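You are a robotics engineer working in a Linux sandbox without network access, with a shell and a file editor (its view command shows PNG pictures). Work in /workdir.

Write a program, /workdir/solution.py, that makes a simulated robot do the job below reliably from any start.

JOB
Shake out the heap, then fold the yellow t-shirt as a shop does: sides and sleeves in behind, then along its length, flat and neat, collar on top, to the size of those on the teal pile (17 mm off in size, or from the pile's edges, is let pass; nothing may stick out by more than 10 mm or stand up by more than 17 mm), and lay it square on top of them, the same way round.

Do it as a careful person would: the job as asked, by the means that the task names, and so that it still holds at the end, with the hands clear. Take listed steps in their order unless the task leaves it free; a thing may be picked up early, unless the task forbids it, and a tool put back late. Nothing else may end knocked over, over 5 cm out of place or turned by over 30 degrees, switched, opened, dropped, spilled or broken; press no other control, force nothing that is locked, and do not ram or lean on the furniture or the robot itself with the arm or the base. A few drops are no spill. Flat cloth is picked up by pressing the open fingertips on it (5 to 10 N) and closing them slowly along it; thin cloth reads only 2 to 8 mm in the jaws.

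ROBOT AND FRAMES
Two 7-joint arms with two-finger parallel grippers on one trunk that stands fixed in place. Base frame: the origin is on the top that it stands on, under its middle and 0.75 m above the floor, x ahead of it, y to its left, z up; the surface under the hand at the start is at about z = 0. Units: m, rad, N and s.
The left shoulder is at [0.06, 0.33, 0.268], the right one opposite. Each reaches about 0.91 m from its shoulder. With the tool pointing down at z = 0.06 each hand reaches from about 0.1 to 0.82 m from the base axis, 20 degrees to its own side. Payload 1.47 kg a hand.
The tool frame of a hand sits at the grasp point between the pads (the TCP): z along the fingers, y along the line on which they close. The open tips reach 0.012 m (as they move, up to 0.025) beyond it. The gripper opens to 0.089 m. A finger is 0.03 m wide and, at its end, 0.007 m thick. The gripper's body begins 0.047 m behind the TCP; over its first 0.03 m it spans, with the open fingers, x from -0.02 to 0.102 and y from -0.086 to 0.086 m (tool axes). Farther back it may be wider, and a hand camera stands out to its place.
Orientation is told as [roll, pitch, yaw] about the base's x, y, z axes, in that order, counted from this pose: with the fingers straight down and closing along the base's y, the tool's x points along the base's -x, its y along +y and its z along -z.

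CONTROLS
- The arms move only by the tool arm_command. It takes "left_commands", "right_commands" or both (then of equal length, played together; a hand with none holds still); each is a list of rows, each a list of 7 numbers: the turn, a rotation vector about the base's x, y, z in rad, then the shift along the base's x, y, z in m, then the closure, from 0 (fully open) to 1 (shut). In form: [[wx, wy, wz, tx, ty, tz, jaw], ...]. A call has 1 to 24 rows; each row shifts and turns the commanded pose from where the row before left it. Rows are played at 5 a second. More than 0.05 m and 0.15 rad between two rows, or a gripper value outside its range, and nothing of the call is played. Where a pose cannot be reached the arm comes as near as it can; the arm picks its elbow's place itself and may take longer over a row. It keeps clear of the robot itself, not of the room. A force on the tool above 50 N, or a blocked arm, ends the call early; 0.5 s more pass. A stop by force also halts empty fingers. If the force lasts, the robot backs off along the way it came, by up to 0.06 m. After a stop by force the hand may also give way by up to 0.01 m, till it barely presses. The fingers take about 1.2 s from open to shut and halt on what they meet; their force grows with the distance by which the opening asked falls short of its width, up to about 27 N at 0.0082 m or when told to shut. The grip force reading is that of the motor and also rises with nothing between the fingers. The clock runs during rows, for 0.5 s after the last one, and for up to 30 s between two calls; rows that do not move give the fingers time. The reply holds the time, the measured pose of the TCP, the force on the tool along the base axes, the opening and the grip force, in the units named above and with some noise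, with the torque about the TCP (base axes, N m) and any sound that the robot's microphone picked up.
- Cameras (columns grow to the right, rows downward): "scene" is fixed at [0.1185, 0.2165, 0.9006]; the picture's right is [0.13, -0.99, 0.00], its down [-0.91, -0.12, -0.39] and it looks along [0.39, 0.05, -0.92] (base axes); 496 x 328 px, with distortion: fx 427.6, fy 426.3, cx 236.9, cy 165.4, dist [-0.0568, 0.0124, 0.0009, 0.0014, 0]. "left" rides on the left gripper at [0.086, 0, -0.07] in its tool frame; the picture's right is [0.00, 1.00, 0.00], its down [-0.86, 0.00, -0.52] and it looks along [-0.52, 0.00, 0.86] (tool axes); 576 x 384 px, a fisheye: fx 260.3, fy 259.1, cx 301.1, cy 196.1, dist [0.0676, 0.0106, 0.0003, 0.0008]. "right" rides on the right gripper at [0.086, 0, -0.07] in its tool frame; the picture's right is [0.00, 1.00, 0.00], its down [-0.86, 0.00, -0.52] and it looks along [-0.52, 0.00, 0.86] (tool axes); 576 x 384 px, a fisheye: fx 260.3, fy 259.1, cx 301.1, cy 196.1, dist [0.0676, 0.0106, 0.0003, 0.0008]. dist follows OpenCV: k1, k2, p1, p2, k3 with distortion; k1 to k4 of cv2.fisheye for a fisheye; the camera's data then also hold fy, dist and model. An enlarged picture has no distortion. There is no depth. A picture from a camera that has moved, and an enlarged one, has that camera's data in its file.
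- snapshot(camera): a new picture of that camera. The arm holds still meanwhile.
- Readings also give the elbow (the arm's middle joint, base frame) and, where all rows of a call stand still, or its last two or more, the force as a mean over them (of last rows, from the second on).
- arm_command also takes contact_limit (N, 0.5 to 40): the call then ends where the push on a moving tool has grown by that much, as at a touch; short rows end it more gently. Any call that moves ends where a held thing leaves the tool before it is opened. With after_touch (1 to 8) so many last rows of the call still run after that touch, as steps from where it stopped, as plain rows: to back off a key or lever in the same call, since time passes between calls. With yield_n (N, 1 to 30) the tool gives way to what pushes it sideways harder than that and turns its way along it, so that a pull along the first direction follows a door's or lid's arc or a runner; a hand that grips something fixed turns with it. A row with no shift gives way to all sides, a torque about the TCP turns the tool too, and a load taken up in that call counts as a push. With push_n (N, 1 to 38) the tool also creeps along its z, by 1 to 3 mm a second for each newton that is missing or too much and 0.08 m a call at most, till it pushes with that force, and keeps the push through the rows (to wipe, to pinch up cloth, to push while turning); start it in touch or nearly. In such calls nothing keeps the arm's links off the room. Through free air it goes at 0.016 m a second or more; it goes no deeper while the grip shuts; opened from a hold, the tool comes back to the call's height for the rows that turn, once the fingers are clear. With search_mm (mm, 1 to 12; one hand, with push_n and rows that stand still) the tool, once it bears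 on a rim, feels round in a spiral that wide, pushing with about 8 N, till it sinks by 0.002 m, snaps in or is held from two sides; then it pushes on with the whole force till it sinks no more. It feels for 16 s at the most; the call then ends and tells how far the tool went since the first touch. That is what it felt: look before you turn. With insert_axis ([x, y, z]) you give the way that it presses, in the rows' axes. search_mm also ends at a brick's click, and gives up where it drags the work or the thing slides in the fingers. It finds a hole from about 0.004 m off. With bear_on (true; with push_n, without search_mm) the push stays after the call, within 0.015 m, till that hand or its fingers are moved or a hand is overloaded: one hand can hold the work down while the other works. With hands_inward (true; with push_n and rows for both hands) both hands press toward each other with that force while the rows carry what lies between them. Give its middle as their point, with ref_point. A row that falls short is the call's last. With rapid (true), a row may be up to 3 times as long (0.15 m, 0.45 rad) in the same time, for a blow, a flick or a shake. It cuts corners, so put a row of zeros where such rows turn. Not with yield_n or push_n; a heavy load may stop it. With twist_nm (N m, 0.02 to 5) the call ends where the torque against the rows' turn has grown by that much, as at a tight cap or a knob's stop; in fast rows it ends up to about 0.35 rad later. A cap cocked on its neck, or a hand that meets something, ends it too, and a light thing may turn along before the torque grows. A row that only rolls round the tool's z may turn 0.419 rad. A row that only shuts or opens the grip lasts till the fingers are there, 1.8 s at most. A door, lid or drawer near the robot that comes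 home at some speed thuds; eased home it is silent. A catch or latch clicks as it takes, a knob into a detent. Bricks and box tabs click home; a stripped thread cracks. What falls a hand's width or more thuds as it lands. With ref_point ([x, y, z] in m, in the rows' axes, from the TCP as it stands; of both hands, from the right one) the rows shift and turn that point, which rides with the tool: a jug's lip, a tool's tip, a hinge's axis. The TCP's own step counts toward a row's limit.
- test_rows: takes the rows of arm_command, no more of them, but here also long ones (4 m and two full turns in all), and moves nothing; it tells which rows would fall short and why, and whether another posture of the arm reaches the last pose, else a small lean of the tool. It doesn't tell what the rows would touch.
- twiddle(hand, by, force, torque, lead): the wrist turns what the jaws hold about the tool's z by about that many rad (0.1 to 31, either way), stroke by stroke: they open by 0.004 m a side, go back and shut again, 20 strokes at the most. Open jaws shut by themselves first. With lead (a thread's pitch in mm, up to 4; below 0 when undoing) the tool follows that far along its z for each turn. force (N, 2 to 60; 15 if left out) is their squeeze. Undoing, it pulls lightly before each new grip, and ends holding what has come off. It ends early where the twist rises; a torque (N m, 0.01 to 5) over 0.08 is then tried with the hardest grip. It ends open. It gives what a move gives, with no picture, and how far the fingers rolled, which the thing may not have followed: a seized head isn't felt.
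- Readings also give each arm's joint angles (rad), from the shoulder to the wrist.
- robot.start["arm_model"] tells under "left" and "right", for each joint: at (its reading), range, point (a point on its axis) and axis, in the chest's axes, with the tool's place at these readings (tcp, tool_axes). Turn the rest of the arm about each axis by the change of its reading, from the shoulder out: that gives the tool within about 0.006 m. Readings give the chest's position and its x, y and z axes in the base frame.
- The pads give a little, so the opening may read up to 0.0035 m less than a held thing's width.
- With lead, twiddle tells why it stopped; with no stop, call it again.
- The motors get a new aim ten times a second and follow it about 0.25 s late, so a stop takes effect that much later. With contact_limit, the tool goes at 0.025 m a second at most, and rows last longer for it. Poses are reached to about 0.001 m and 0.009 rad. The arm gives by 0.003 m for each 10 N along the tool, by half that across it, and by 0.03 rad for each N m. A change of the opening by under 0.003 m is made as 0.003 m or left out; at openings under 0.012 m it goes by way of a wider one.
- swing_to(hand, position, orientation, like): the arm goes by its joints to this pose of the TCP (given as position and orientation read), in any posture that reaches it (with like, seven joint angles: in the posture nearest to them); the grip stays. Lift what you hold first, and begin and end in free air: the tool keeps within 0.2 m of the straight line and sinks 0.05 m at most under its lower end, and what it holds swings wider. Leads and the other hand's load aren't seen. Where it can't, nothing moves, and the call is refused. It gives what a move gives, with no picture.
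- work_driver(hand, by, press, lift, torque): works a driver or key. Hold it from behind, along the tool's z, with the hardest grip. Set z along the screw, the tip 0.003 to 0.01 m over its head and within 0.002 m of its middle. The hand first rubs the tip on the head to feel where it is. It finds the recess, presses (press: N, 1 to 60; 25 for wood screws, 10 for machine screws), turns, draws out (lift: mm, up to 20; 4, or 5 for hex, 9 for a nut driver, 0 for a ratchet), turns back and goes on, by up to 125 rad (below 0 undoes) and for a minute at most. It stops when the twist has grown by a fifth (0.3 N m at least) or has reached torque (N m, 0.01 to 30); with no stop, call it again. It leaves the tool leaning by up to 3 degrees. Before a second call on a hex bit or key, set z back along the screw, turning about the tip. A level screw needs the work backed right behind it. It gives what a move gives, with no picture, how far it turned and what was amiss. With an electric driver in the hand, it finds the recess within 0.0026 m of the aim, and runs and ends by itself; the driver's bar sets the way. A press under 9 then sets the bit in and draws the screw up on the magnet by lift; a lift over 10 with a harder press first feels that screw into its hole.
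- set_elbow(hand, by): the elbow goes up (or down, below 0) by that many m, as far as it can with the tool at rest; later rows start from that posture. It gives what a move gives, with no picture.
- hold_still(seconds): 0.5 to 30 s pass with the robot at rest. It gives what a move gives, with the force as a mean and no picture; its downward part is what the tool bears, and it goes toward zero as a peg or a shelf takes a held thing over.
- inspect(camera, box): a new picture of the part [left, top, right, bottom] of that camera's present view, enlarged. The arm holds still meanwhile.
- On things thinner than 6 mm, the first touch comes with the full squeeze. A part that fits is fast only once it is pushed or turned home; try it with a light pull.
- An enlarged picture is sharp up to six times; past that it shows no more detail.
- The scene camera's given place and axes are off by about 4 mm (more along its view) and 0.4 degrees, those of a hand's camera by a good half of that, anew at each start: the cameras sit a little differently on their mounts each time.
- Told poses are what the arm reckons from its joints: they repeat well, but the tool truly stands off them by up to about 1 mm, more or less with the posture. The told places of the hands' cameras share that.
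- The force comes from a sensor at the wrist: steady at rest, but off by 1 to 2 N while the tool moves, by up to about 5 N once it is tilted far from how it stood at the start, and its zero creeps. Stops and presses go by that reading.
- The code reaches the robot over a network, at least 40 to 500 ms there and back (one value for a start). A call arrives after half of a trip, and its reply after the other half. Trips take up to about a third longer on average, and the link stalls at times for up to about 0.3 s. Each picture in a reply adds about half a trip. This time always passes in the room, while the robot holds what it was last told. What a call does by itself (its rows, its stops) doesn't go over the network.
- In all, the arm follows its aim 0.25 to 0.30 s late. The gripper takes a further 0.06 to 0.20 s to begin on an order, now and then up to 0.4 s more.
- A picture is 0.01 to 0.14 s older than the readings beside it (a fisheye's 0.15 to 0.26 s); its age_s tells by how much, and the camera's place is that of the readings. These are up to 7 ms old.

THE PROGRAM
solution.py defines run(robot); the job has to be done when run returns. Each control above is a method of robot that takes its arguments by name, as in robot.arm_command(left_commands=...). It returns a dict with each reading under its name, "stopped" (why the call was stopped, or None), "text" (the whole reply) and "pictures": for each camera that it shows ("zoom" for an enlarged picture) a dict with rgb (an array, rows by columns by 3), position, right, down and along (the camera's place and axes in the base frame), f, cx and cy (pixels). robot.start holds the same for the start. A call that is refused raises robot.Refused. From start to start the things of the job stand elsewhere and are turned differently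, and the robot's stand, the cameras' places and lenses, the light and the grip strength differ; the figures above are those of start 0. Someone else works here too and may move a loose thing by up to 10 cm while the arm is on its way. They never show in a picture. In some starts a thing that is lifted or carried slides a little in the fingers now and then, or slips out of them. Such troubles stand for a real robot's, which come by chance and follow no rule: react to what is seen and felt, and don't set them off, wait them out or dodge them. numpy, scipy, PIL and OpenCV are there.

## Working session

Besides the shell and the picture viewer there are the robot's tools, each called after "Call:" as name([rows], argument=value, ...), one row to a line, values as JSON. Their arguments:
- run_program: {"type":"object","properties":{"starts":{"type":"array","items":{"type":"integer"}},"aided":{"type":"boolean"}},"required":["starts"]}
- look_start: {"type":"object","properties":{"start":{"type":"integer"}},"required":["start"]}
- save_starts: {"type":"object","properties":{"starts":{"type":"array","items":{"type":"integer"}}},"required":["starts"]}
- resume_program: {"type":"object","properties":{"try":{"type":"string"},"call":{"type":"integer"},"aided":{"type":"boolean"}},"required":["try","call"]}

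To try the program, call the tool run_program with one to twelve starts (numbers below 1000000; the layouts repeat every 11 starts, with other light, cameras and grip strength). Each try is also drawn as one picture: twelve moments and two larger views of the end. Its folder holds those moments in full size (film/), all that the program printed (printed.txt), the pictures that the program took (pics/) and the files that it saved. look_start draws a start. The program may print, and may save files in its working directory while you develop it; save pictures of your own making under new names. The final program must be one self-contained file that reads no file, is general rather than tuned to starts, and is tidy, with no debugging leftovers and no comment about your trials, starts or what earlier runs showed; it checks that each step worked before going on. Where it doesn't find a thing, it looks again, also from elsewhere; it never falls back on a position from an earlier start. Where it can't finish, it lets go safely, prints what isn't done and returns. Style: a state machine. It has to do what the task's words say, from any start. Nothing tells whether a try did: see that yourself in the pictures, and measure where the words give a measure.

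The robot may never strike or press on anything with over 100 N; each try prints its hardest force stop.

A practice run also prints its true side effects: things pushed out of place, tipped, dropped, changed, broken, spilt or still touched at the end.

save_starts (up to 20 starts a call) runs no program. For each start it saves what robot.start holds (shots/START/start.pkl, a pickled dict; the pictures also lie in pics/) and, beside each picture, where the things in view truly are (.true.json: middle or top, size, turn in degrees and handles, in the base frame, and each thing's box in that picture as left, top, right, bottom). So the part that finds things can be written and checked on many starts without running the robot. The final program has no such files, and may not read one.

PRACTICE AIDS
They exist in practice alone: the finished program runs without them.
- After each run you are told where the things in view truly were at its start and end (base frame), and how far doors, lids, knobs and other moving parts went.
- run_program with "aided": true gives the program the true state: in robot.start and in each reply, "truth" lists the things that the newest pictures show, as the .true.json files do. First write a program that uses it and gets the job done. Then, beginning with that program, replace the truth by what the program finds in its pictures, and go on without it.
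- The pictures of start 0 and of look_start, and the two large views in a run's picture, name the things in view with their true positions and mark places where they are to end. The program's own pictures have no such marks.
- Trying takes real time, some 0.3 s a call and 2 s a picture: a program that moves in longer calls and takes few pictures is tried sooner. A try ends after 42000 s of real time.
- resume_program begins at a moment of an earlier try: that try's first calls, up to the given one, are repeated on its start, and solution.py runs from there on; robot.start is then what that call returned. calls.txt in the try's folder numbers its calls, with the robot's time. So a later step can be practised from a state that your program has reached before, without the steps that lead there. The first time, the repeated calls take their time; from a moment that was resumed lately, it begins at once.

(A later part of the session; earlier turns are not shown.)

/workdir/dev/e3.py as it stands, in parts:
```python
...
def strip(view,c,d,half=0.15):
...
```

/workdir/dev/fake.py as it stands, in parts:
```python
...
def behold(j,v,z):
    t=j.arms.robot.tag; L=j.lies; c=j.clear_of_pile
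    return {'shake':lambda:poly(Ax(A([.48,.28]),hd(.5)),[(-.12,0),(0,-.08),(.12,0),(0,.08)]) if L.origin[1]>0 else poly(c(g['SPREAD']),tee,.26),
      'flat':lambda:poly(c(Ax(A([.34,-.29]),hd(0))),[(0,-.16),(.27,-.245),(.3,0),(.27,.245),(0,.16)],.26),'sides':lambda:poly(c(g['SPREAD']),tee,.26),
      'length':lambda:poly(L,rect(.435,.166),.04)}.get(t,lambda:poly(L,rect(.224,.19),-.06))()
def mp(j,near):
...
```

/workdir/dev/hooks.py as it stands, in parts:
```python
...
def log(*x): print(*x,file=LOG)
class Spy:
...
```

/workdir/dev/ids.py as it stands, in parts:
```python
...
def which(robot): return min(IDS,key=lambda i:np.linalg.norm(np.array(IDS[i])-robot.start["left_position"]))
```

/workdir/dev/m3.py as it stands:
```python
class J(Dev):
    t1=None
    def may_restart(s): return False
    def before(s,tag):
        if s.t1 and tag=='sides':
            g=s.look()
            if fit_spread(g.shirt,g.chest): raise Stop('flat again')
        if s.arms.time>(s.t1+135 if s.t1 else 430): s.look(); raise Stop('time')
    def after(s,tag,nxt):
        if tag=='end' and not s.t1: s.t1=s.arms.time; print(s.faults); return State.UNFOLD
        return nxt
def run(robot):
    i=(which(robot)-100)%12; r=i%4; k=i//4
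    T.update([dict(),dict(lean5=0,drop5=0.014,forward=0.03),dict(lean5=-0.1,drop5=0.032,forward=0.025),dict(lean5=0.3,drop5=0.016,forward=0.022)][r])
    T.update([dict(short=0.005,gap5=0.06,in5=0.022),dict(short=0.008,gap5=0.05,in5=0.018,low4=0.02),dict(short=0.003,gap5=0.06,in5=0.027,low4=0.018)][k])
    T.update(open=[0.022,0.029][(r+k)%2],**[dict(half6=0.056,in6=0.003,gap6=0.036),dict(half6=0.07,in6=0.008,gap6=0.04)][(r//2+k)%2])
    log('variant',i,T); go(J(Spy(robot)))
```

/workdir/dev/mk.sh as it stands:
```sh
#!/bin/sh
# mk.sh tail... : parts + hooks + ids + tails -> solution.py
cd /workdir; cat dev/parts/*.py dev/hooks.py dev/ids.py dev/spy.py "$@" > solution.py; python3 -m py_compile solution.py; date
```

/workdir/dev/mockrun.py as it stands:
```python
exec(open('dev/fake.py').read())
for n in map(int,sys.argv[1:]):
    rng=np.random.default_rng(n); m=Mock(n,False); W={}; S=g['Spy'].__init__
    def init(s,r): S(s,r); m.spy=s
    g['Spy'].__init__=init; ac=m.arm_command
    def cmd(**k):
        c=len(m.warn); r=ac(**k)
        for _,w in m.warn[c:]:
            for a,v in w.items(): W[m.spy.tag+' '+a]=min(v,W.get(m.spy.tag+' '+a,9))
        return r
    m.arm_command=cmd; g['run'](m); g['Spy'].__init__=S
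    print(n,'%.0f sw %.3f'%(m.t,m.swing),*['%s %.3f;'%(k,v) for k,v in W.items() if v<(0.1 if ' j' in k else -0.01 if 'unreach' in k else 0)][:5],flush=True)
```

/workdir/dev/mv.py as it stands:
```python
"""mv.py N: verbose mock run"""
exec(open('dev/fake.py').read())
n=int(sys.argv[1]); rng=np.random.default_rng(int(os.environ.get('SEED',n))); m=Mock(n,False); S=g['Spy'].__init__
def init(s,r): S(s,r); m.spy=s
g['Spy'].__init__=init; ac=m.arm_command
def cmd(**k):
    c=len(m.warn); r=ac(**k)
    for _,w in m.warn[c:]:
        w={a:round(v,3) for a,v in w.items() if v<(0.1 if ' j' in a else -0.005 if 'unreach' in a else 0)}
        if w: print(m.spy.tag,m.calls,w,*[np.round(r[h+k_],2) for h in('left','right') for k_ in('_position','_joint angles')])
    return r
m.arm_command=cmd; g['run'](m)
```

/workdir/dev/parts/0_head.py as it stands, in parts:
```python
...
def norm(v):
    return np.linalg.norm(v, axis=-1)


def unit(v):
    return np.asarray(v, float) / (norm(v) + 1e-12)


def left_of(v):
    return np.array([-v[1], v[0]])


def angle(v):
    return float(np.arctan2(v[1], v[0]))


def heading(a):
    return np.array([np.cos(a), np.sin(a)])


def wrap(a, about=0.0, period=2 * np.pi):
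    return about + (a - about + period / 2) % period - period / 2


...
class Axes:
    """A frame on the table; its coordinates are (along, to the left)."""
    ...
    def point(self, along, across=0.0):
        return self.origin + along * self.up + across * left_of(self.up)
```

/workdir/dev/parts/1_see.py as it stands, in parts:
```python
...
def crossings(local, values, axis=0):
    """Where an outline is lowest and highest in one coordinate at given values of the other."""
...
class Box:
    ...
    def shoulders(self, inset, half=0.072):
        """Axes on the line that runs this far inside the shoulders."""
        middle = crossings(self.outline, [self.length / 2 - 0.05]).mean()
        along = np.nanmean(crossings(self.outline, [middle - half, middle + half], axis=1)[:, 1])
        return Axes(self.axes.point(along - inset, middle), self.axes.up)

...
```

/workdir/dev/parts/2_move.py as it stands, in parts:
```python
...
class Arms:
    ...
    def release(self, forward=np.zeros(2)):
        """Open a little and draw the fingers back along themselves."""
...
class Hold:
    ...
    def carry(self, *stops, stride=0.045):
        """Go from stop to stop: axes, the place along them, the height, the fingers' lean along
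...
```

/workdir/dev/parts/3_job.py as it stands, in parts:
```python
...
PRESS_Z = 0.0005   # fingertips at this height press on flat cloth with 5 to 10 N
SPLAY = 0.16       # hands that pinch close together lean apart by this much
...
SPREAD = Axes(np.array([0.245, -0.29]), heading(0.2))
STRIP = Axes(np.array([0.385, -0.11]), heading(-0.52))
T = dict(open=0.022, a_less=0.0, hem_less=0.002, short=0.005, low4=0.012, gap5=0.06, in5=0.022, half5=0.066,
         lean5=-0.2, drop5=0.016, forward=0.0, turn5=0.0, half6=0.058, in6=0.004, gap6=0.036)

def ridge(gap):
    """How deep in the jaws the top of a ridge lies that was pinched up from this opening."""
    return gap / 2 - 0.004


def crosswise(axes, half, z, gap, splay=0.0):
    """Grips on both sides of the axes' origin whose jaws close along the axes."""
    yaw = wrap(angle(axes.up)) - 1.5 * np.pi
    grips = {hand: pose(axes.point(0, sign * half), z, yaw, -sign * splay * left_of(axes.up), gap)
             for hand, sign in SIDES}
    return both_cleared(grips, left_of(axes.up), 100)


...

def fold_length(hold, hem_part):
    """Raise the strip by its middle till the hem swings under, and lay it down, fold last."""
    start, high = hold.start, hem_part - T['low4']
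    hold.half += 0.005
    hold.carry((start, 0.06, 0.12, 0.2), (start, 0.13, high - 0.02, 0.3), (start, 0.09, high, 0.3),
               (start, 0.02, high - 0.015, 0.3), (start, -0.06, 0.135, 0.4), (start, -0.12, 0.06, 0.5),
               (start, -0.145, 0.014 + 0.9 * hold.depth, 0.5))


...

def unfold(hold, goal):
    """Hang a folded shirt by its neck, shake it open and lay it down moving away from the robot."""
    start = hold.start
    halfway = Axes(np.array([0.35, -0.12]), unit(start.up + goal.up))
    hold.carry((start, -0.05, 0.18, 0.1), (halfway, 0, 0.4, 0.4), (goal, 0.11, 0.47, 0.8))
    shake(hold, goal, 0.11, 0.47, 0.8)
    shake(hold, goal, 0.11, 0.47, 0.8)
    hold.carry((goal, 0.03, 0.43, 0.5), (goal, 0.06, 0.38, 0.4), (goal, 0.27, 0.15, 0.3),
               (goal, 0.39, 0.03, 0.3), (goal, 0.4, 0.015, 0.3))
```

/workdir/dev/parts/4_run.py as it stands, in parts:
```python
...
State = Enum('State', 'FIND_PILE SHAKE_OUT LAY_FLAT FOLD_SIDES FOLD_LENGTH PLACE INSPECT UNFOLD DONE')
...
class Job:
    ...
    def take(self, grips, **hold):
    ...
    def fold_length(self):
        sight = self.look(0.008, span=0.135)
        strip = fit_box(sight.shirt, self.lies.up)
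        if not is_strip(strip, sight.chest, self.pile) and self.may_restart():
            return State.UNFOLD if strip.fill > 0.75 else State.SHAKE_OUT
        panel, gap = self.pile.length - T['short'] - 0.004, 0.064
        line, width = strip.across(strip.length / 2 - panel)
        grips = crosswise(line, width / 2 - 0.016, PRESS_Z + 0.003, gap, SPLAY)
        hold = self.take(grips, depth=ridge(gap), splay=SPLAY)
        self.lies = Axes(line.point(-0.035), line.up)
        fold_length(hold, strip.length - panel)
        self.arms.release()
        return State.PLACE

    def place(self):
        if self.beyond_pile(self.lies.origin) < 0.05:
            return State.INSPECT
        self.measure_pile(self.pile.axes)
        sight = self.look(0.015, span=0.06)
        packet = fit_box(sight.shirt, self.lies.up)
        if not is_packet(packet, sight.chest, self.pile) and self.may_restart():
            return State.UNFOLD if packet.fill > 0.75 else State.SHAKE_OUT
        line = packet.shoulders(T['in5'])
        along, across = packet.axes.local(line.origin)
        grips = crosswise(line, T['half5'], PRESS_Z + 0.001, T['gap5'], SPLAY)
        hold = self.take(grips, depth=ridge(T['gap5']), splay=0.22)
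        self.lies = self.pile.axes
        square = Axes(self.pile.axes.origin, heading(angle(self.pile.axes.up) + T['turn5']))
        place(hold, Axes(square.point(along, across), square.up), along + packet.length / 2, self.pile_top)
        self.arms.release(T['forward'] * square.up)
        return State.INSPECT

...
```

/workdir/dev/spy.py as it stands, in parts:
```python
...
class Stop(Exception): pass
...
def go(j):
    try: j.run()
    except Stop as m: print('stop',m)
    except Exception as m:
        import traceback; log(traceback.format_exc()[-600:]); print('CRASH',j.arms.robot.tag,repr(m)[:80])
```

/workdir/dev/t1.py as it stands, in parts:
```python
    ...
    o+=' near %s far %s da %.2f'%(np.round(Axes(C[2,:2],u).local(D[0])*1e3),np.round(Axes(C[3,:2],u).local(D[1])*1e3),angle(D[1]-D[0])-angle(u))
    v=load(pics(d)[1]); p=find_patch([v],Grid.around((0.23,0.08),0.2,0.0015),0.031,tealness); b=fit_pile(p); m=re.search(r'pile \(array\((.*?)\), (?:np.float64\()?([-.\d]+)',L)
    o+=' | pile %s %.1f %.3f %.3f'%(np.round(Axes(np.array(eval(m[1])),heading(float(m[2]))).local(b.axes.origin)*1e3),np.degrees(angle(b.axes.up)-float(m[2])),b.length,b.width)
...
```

View /workdir/view/a.png

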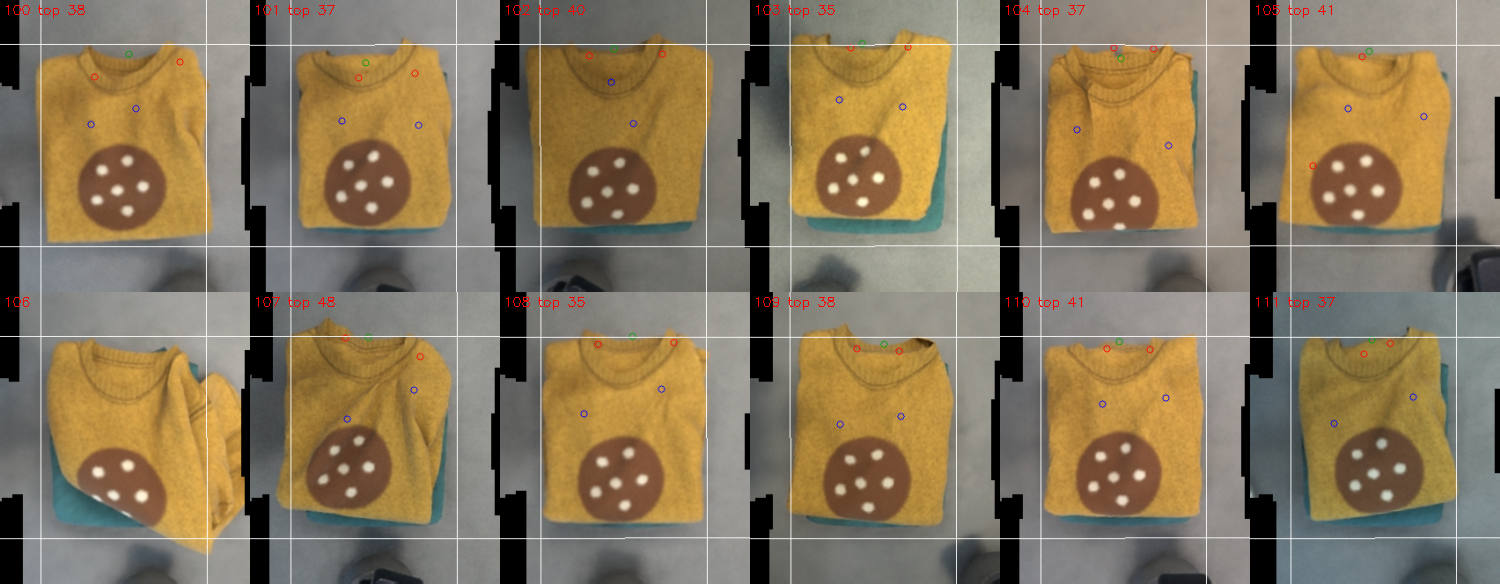

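```bash
cd /workdir
mkdir -p dev/bak018; cp dev/parts/*.py dev/m3.py dev/fake.py dev/bak018/
python3 - <<'E'
p='dev/parts/3_job.py'; s=open(p).read()
s=s.replace("STRIP = Axes(np.array([0.385, -0.11]), heading(-0.52))","STRIP = Axes(np.array([0.41, -0.035]), heading(-0.52))")
a=s.index("T = dict("); b=s.index("def ridge")
s=s[:a]+'''T = dict(open=0.008, a_less=0.0, hem_less=0.002, short=0.0, peel=1, turn4=0.3, gap5=0.045, in5=0.03, z5=0.14,
         lean5=0.2, drop5=0.012, half6=0.058, in6=0.004, gap6=0.036)


'''+s[b:]
s=s.replace('''def crosswise(axes, half, z, gap, splay=0.0):
    """Grips on both sides of the axes' origin whose jaws close along the axes."""
    yaw = wrap(angle(axes.up)) - 1.5 * np.pi
''','''def crosswise(axes, half, z, gap, splay=0.0, cameras=-1):
    """Grips on both sides of the axes' origin whose jaws close along the axes.

    Both cameras stand out to the left (1) or to the right (-1)."""
    yaw = wrap(angle(axes.up)) + (0.5 * cameras - 1) * np.pi
''')
a=s.index("def fold_length"); b=s.index("def unfold")
s=s[:a]+'''def fold_length(hold, turn):
    """Raise the strip's middle and draw it over the hem, which rolls under; the collar end stays low."""
    start = hold.start
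    hold.half += 0.005
    way = [[(0.06, 0.12), (0.13, 0.18), (0.09, 0.2), (0.02, 0.185), (-0.08, 0.14), (-0.15, 0.07), (-0.19, 0.039)],
           [(0.05, 0.08), (0.125, 0.125), (0.03, 0.12), (-0.08, 0.125), (-0.15, 0.155), (-0.21, 0.09), (-0.24, 0.039)],
           [(0.06, 0.09), (0.15, 0.155), (0.04, 0.155), (-0.06, 0.16), (-0.12, 0.165), (-0.19, 0.085), (-0.22, 0.039)]][T['peel']]
    pivot = start.point(way[-1][0] + 0.2)
    end = Axes(pivot, heading(angle(start.up) + turn))
    stops = [(start, along, z, 0.3) for along, z in way[:4]]
    stops += [(end, along - way[-1][0] - 0.2, z, lean) for (along, z), lean in zip(way[4:], (0.3, 0.45, 0.5))]
    hold.carry(*stops)
    return Axes(end.point(-0.1), end.up)


def place(hold, goal, top):
    """Raise the packet's edge and draw the packet sideways onto a pile of this height."""
    start, high = hold.start, T['z5']
    first, last = start.point(-0.02), goal.point(0.16)
    turn = wrap(angle(goal.up) - angle(start.up))
    pull = norm(last - first) / 3
    bends = first, first - pull * start.up, last + pull * goal.up, last
    curve = [Axes(np.array([(1 - t) ** 3, 3 * t * (1 - t) ** 2, 3 * t * t * (1 - t), t ** 3]) @ bends,
                  heading(angle(start.up) + t * turn)) for t in np.linspace(0, 1, 5)]
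    hold.carry(*((axes, 0, high, 0.2) for axes in curve), (goal, 0.09, high, 0.1),
               (goal, 0.03, top + 0.055, T['lean5']), (goal, 0, top + T['drop5'] + hold.depth, T['lean5']))


'''+s[b:]
open(p,'w').write(s)
p='dev/parts/4_run.py'; s=open(p).read()
s=s.replace('''        self.lies = Axes(line.point(-0.035), line.up)
        fold_length(hold, strip.length - panel)
''','''        self.lies = fold_length(hold, np.clip(angle(self.pile.axes.up) + 0.7 - angle(line.up), -T['turn4'], 0))
''')
a=s.index("        line = packet.shoulders(T['in5'])"); b=s.index("        return State.INSPECT\n\n    def inspect")
s=s[:a]+'''        places = np.array([-0.08, 0.055])
        gap = T['gap5']
        near, far = np.c_[places, crossings(packet.outline, places)[:, 1] - T['in5'] + gap / 2]
        line, goal = (Axes(axes.point(*(near + far) / 2), -left_of(unit(axes.point(*far) - axes.point(*near))))
                      for axes in (packet.axes, self.pile.axes))
        grips = crosswise(line, norm(far - near) / 2, PRESS_Z, gap, SPLAY, cameras=1)
        hold = self.take(grips, depth=T['in5'] / 2, splay=0.2)
        self.lies = self.pile.axes
        place(hold, goal, self.pile_top)
        self.arms.release()
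'''+s[b:]
open(p,'w').write(s)
E
cat > dev/m4.py <<'E'
class J(Dev):
    def may_restart(s): return False
    def before(s,tag):
        if s.arms.time>400: raise Stop('time')
def run(robot):
    i=(which(robot)-100)%12
    T.update(peel=[1,2,1,0][i%4],**[dict(gap5=0.045,in5=0.03),dict(gap5=0.055,in5=0.042),dict(gap5=0.036,in5=0.024)][i%3])
    T.update(z5=[0.14,0.11][i//6],lean5=[0.3,0.0][i//2%2])
    log('variant',i,T); go(J(Spy(robot)))
E
sed -i 's/rect(.435,.166)/rect(.435,.18)/' dev/fake.py
dev/mk.sh dev/m4.py; python3 dev/mockrun.py 100 101 102 103 104 105 106 107 108 109 110 111 2>&1 | grep -v "lies folded" | cut -c1-220 | tail -30
```

```text
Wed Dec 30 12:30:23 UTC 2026
FOLD_LENGTH: an arm cannot reach its way
CRASH length AssertionError(('left', array([-0.12406592,  0.04155823,  0.08400195, -0.0297651
100 159 sw 0.064 length left unreachable -3.251; length left j5 -1.614; length left jump -96.459; length left j7 -305.650; length arms fore/fore -0.026;
101 197 sw 0.064 place arms axis/cam -0.002;
FOLD_LENGTH: an arm cannot reach its way
FOLD_LENGTH: an arm cannot reach its way
FOLD_LENGTH: an arm cannot reach its way
FOLD_LENGTH: an arm cannot reach its way
CRASH length AssertionError(('left', array([ 0.42267659, -0.08648028, -0.1349742 ,  0.0108385
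102 276 sw 0.066 length left unreachable -16.656; length left j5 -3633.861; length left jump -608.703; length left j7 -2368.350; length arms fore/fore -0.026;
103 194 sw 0.073 shake arms fore/wrist -0.002; shake arms fore/axis -0.002;
104 195 sw 0.065
105 199 sw 0.065 sides left f2 wall -0.020; sides left f1 wall -0.018; length left j5 -0.235; length left jump -0.135; length left j7 -0.710;
106 195 sw 0.067 place arms axis/cam -0.003;
FOLD_LENGTH: an arm cannot reach its way
107 301 sw 0.064 length left unreachable -1.802; length left j5 -7.845; length left jump -25.526; length left j7 -1.681; length arms fore/fore -0.019;
108 194 sw 0.067 place arms axis/cam -0.004;
109 197 sw 0.070 place arms fore/fore -0.021; place arms fore/wrist -0.016; end arms fore/fore -0.021; end arms fore/wrist -0.016; end arms fore/axis -0.012;
110 196 sw 0.065
111 194 sw 0.065
```

```bash
cd /workdir; for n in 100 105 109; do python3 dev/mv.py $n 2>&1 | sed 's/np.float64//g' | cut -c1-260 | head -4; done
```

```text
length 71 {'left unreachable': (-0.006), 'left j5': (-0.156), 'left jump': (-0.167)} [0.47 0.2  0.19] [ 0.19  0.4   0.16  1.61 -3.21 -1.13  1.42] [ 0.46 -0.42  0.19] [ 0.89 -0.33 -1.04  2.3  -0.33  1.03 -1.01]
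length 75 {'left j5': (-0.163), 'left j7': (-0.637)} [ 0.36 -0.16  0.22] [ 1.12  0.83 -0.11  0.84 -3.2  -1.25  3.69] [ 0.46 -0.42  0.2 ] [-0.22 -0.16  0.    2.31  0.    0.99 -1.27]
length 78 {'left j7': (-0.637)} [ 0.43 -0.05  0.22] [ 0.9   0.53 -0.11  1.33 -3.17 -1.03  3.45] [ 0.46 -0.42  0.2 ] [-0.22 -0.16  0.    2.31  0.    0.99 -1.27]
length 81 {'left j7': (-0.393)} [0.5  0.07 0.22] [ 0.61  0.44 -0.11  1.47 -3.09 -0.98  3.12] [ 0.46 -0.42  0.2 ] [-0.22 -0.16  0.    2.31  0.    0.99 -1.27]
sides 70 {'left f2 wall': (-0.02), 'left f1 wall': (-0.018)} [0.5  0.14 0.03] [ 0.06  0.39  0.33  2.62  0.03 -0.45 -1.8 ] [ 0.31 -0.2   0.03] [ 0.82 -0.13 -0.19  2.87 -0.86  0.56  0.36]
length 72 {'left unreachable': (-0.006), 'left j5': (-0.133), 'left jump': (-0.135)} [0.47 0.2  0.2 ] [ 0.23  0.4   0.11  1.61 -3.19 -1.13  1.4 ] [ 0.46 -0.42  0.2 ] [ 0.9  -0.33 -1.05  2.3  -0.34  1.04 -1.  ]
length 76 {'left j5': (-0.133), 'left j7': (-0.617)} [ 0.37 -0.17  0.22] [ 1.14  0.84 -0.16  0.83 -3.15 -1.25  3.67] [ 0.46 -0.42  0.2 ] [-0.22 -0.16 -0.    2.31 -0.    0.99 -1.27]
length 79 {'left j7': (-0.617)} [ 0.43 -0.05  0.22] [ 0.93  0.53 -0.16  1.33 -3.13 -1.04  3.42] [ 0.46 -0.42  0.2 ] [-0.22 -0.16 -0.    2.31 -0.    0.99 -1.27]
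place 119 {'arms fore/fore': (-0.012), 'arms fore/wrist': (-0.007)} [0.35 0.1  0.08] [-0.09  0.09  0.6   2.42  0.32  0.87 -0.24] [0.23 0.17 0.08] [ 0.79  0.76  0.67  1.53 -0.54  1.39  2.13]
place 120 {'arms fore/fore': (-0.021), 'arms fore/wrist': (-0.016)} [0.37 0.11 0.13] [-0.12 -0.01  0.58  2.33  0.34  1.07 -0.25] [0.23 0.19 0.13] [ 0.84  0.74  0.69  1.38 -0.51  1.55  2.09]
end 121 {'arms fore/fore': (-0.021), 'arms fore/wrist': (-0.016), 'arms fore/axis': (-0.012), 'arms palm/cam': (-0.002)} [0.47 0.2  0.19] [-0.21 -0.11  0.5   2.24  0.06  0.99 -0.26] [ 0.46 -0.42  0.19] [-0.18 -0.16 -0.04  2.31 -0.01  0.99  0.3 ]
The shirt lies folded on the pile.
```

```bash
cd /workdir; wc -l dev/parts/*.py; ls dev runs | head -120
```

```text
   76 dev/parts/0_head.py
  351 dev/parts/1_see.py
  346 dev/parts/2_move.py
  128 dev/parts/3_job.py
  326 dev/parts/4_run.py
 1227 total
dev:
armconst.py
bak018
base.py
cam.py
ctl.pkl
dry.py
e1.py
e2.py
e3.py
env.py
fake.py
fitctl.py
fitctl2.py
gates.py
hooks.py
ids.py
keep_m3.py
kin.py
lib1.py
m1.py
m2.py
m3.py
m4.py
mk.sh
mock.py
mockrun.py
mont.py
mot.py
mv.py
nth.sh
old_3_job.py
old_4_run.py
orth.py
parts
pics.sh
qs.sh
smoke.py
spy.py
sv.py
swv.py
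t1.py
t2.py
t3.py
t4.py
t5.py
tp.py
ws.py

runs:
002_start1
003_start0
004_start0
005_start0
005_start11
006_start0
006_start1
006_start2
006_start3
006_start4
006_start5
007_start0
008_start0
008_start1
008_start10
008_start11
008_start12
008_start2
008_start3
008_start4
008_start5
008_start7
008_start8
008_start9
009_start0
009_start1
009_start10
009_start11
009_start12
009_start2
009_start3
009_start4
009_start5
009_start7
009_start8
009_start9
010_start0
010_start1
010_start10
010_start2
010_start4
010_start6
011_start0
011_start1
011_start10
011_start6
012_start0
012_start1
012_start10
012_start11
012_start2
012_start3
012_start4
012_start5
012_start6
012_start7
012_start8
012_start9
013_start1
014_start0
014_start1
014_start10
014_start11
014_start2
014_start3
014_start4
014_start5
014_start6
014_start7
014_start8
```

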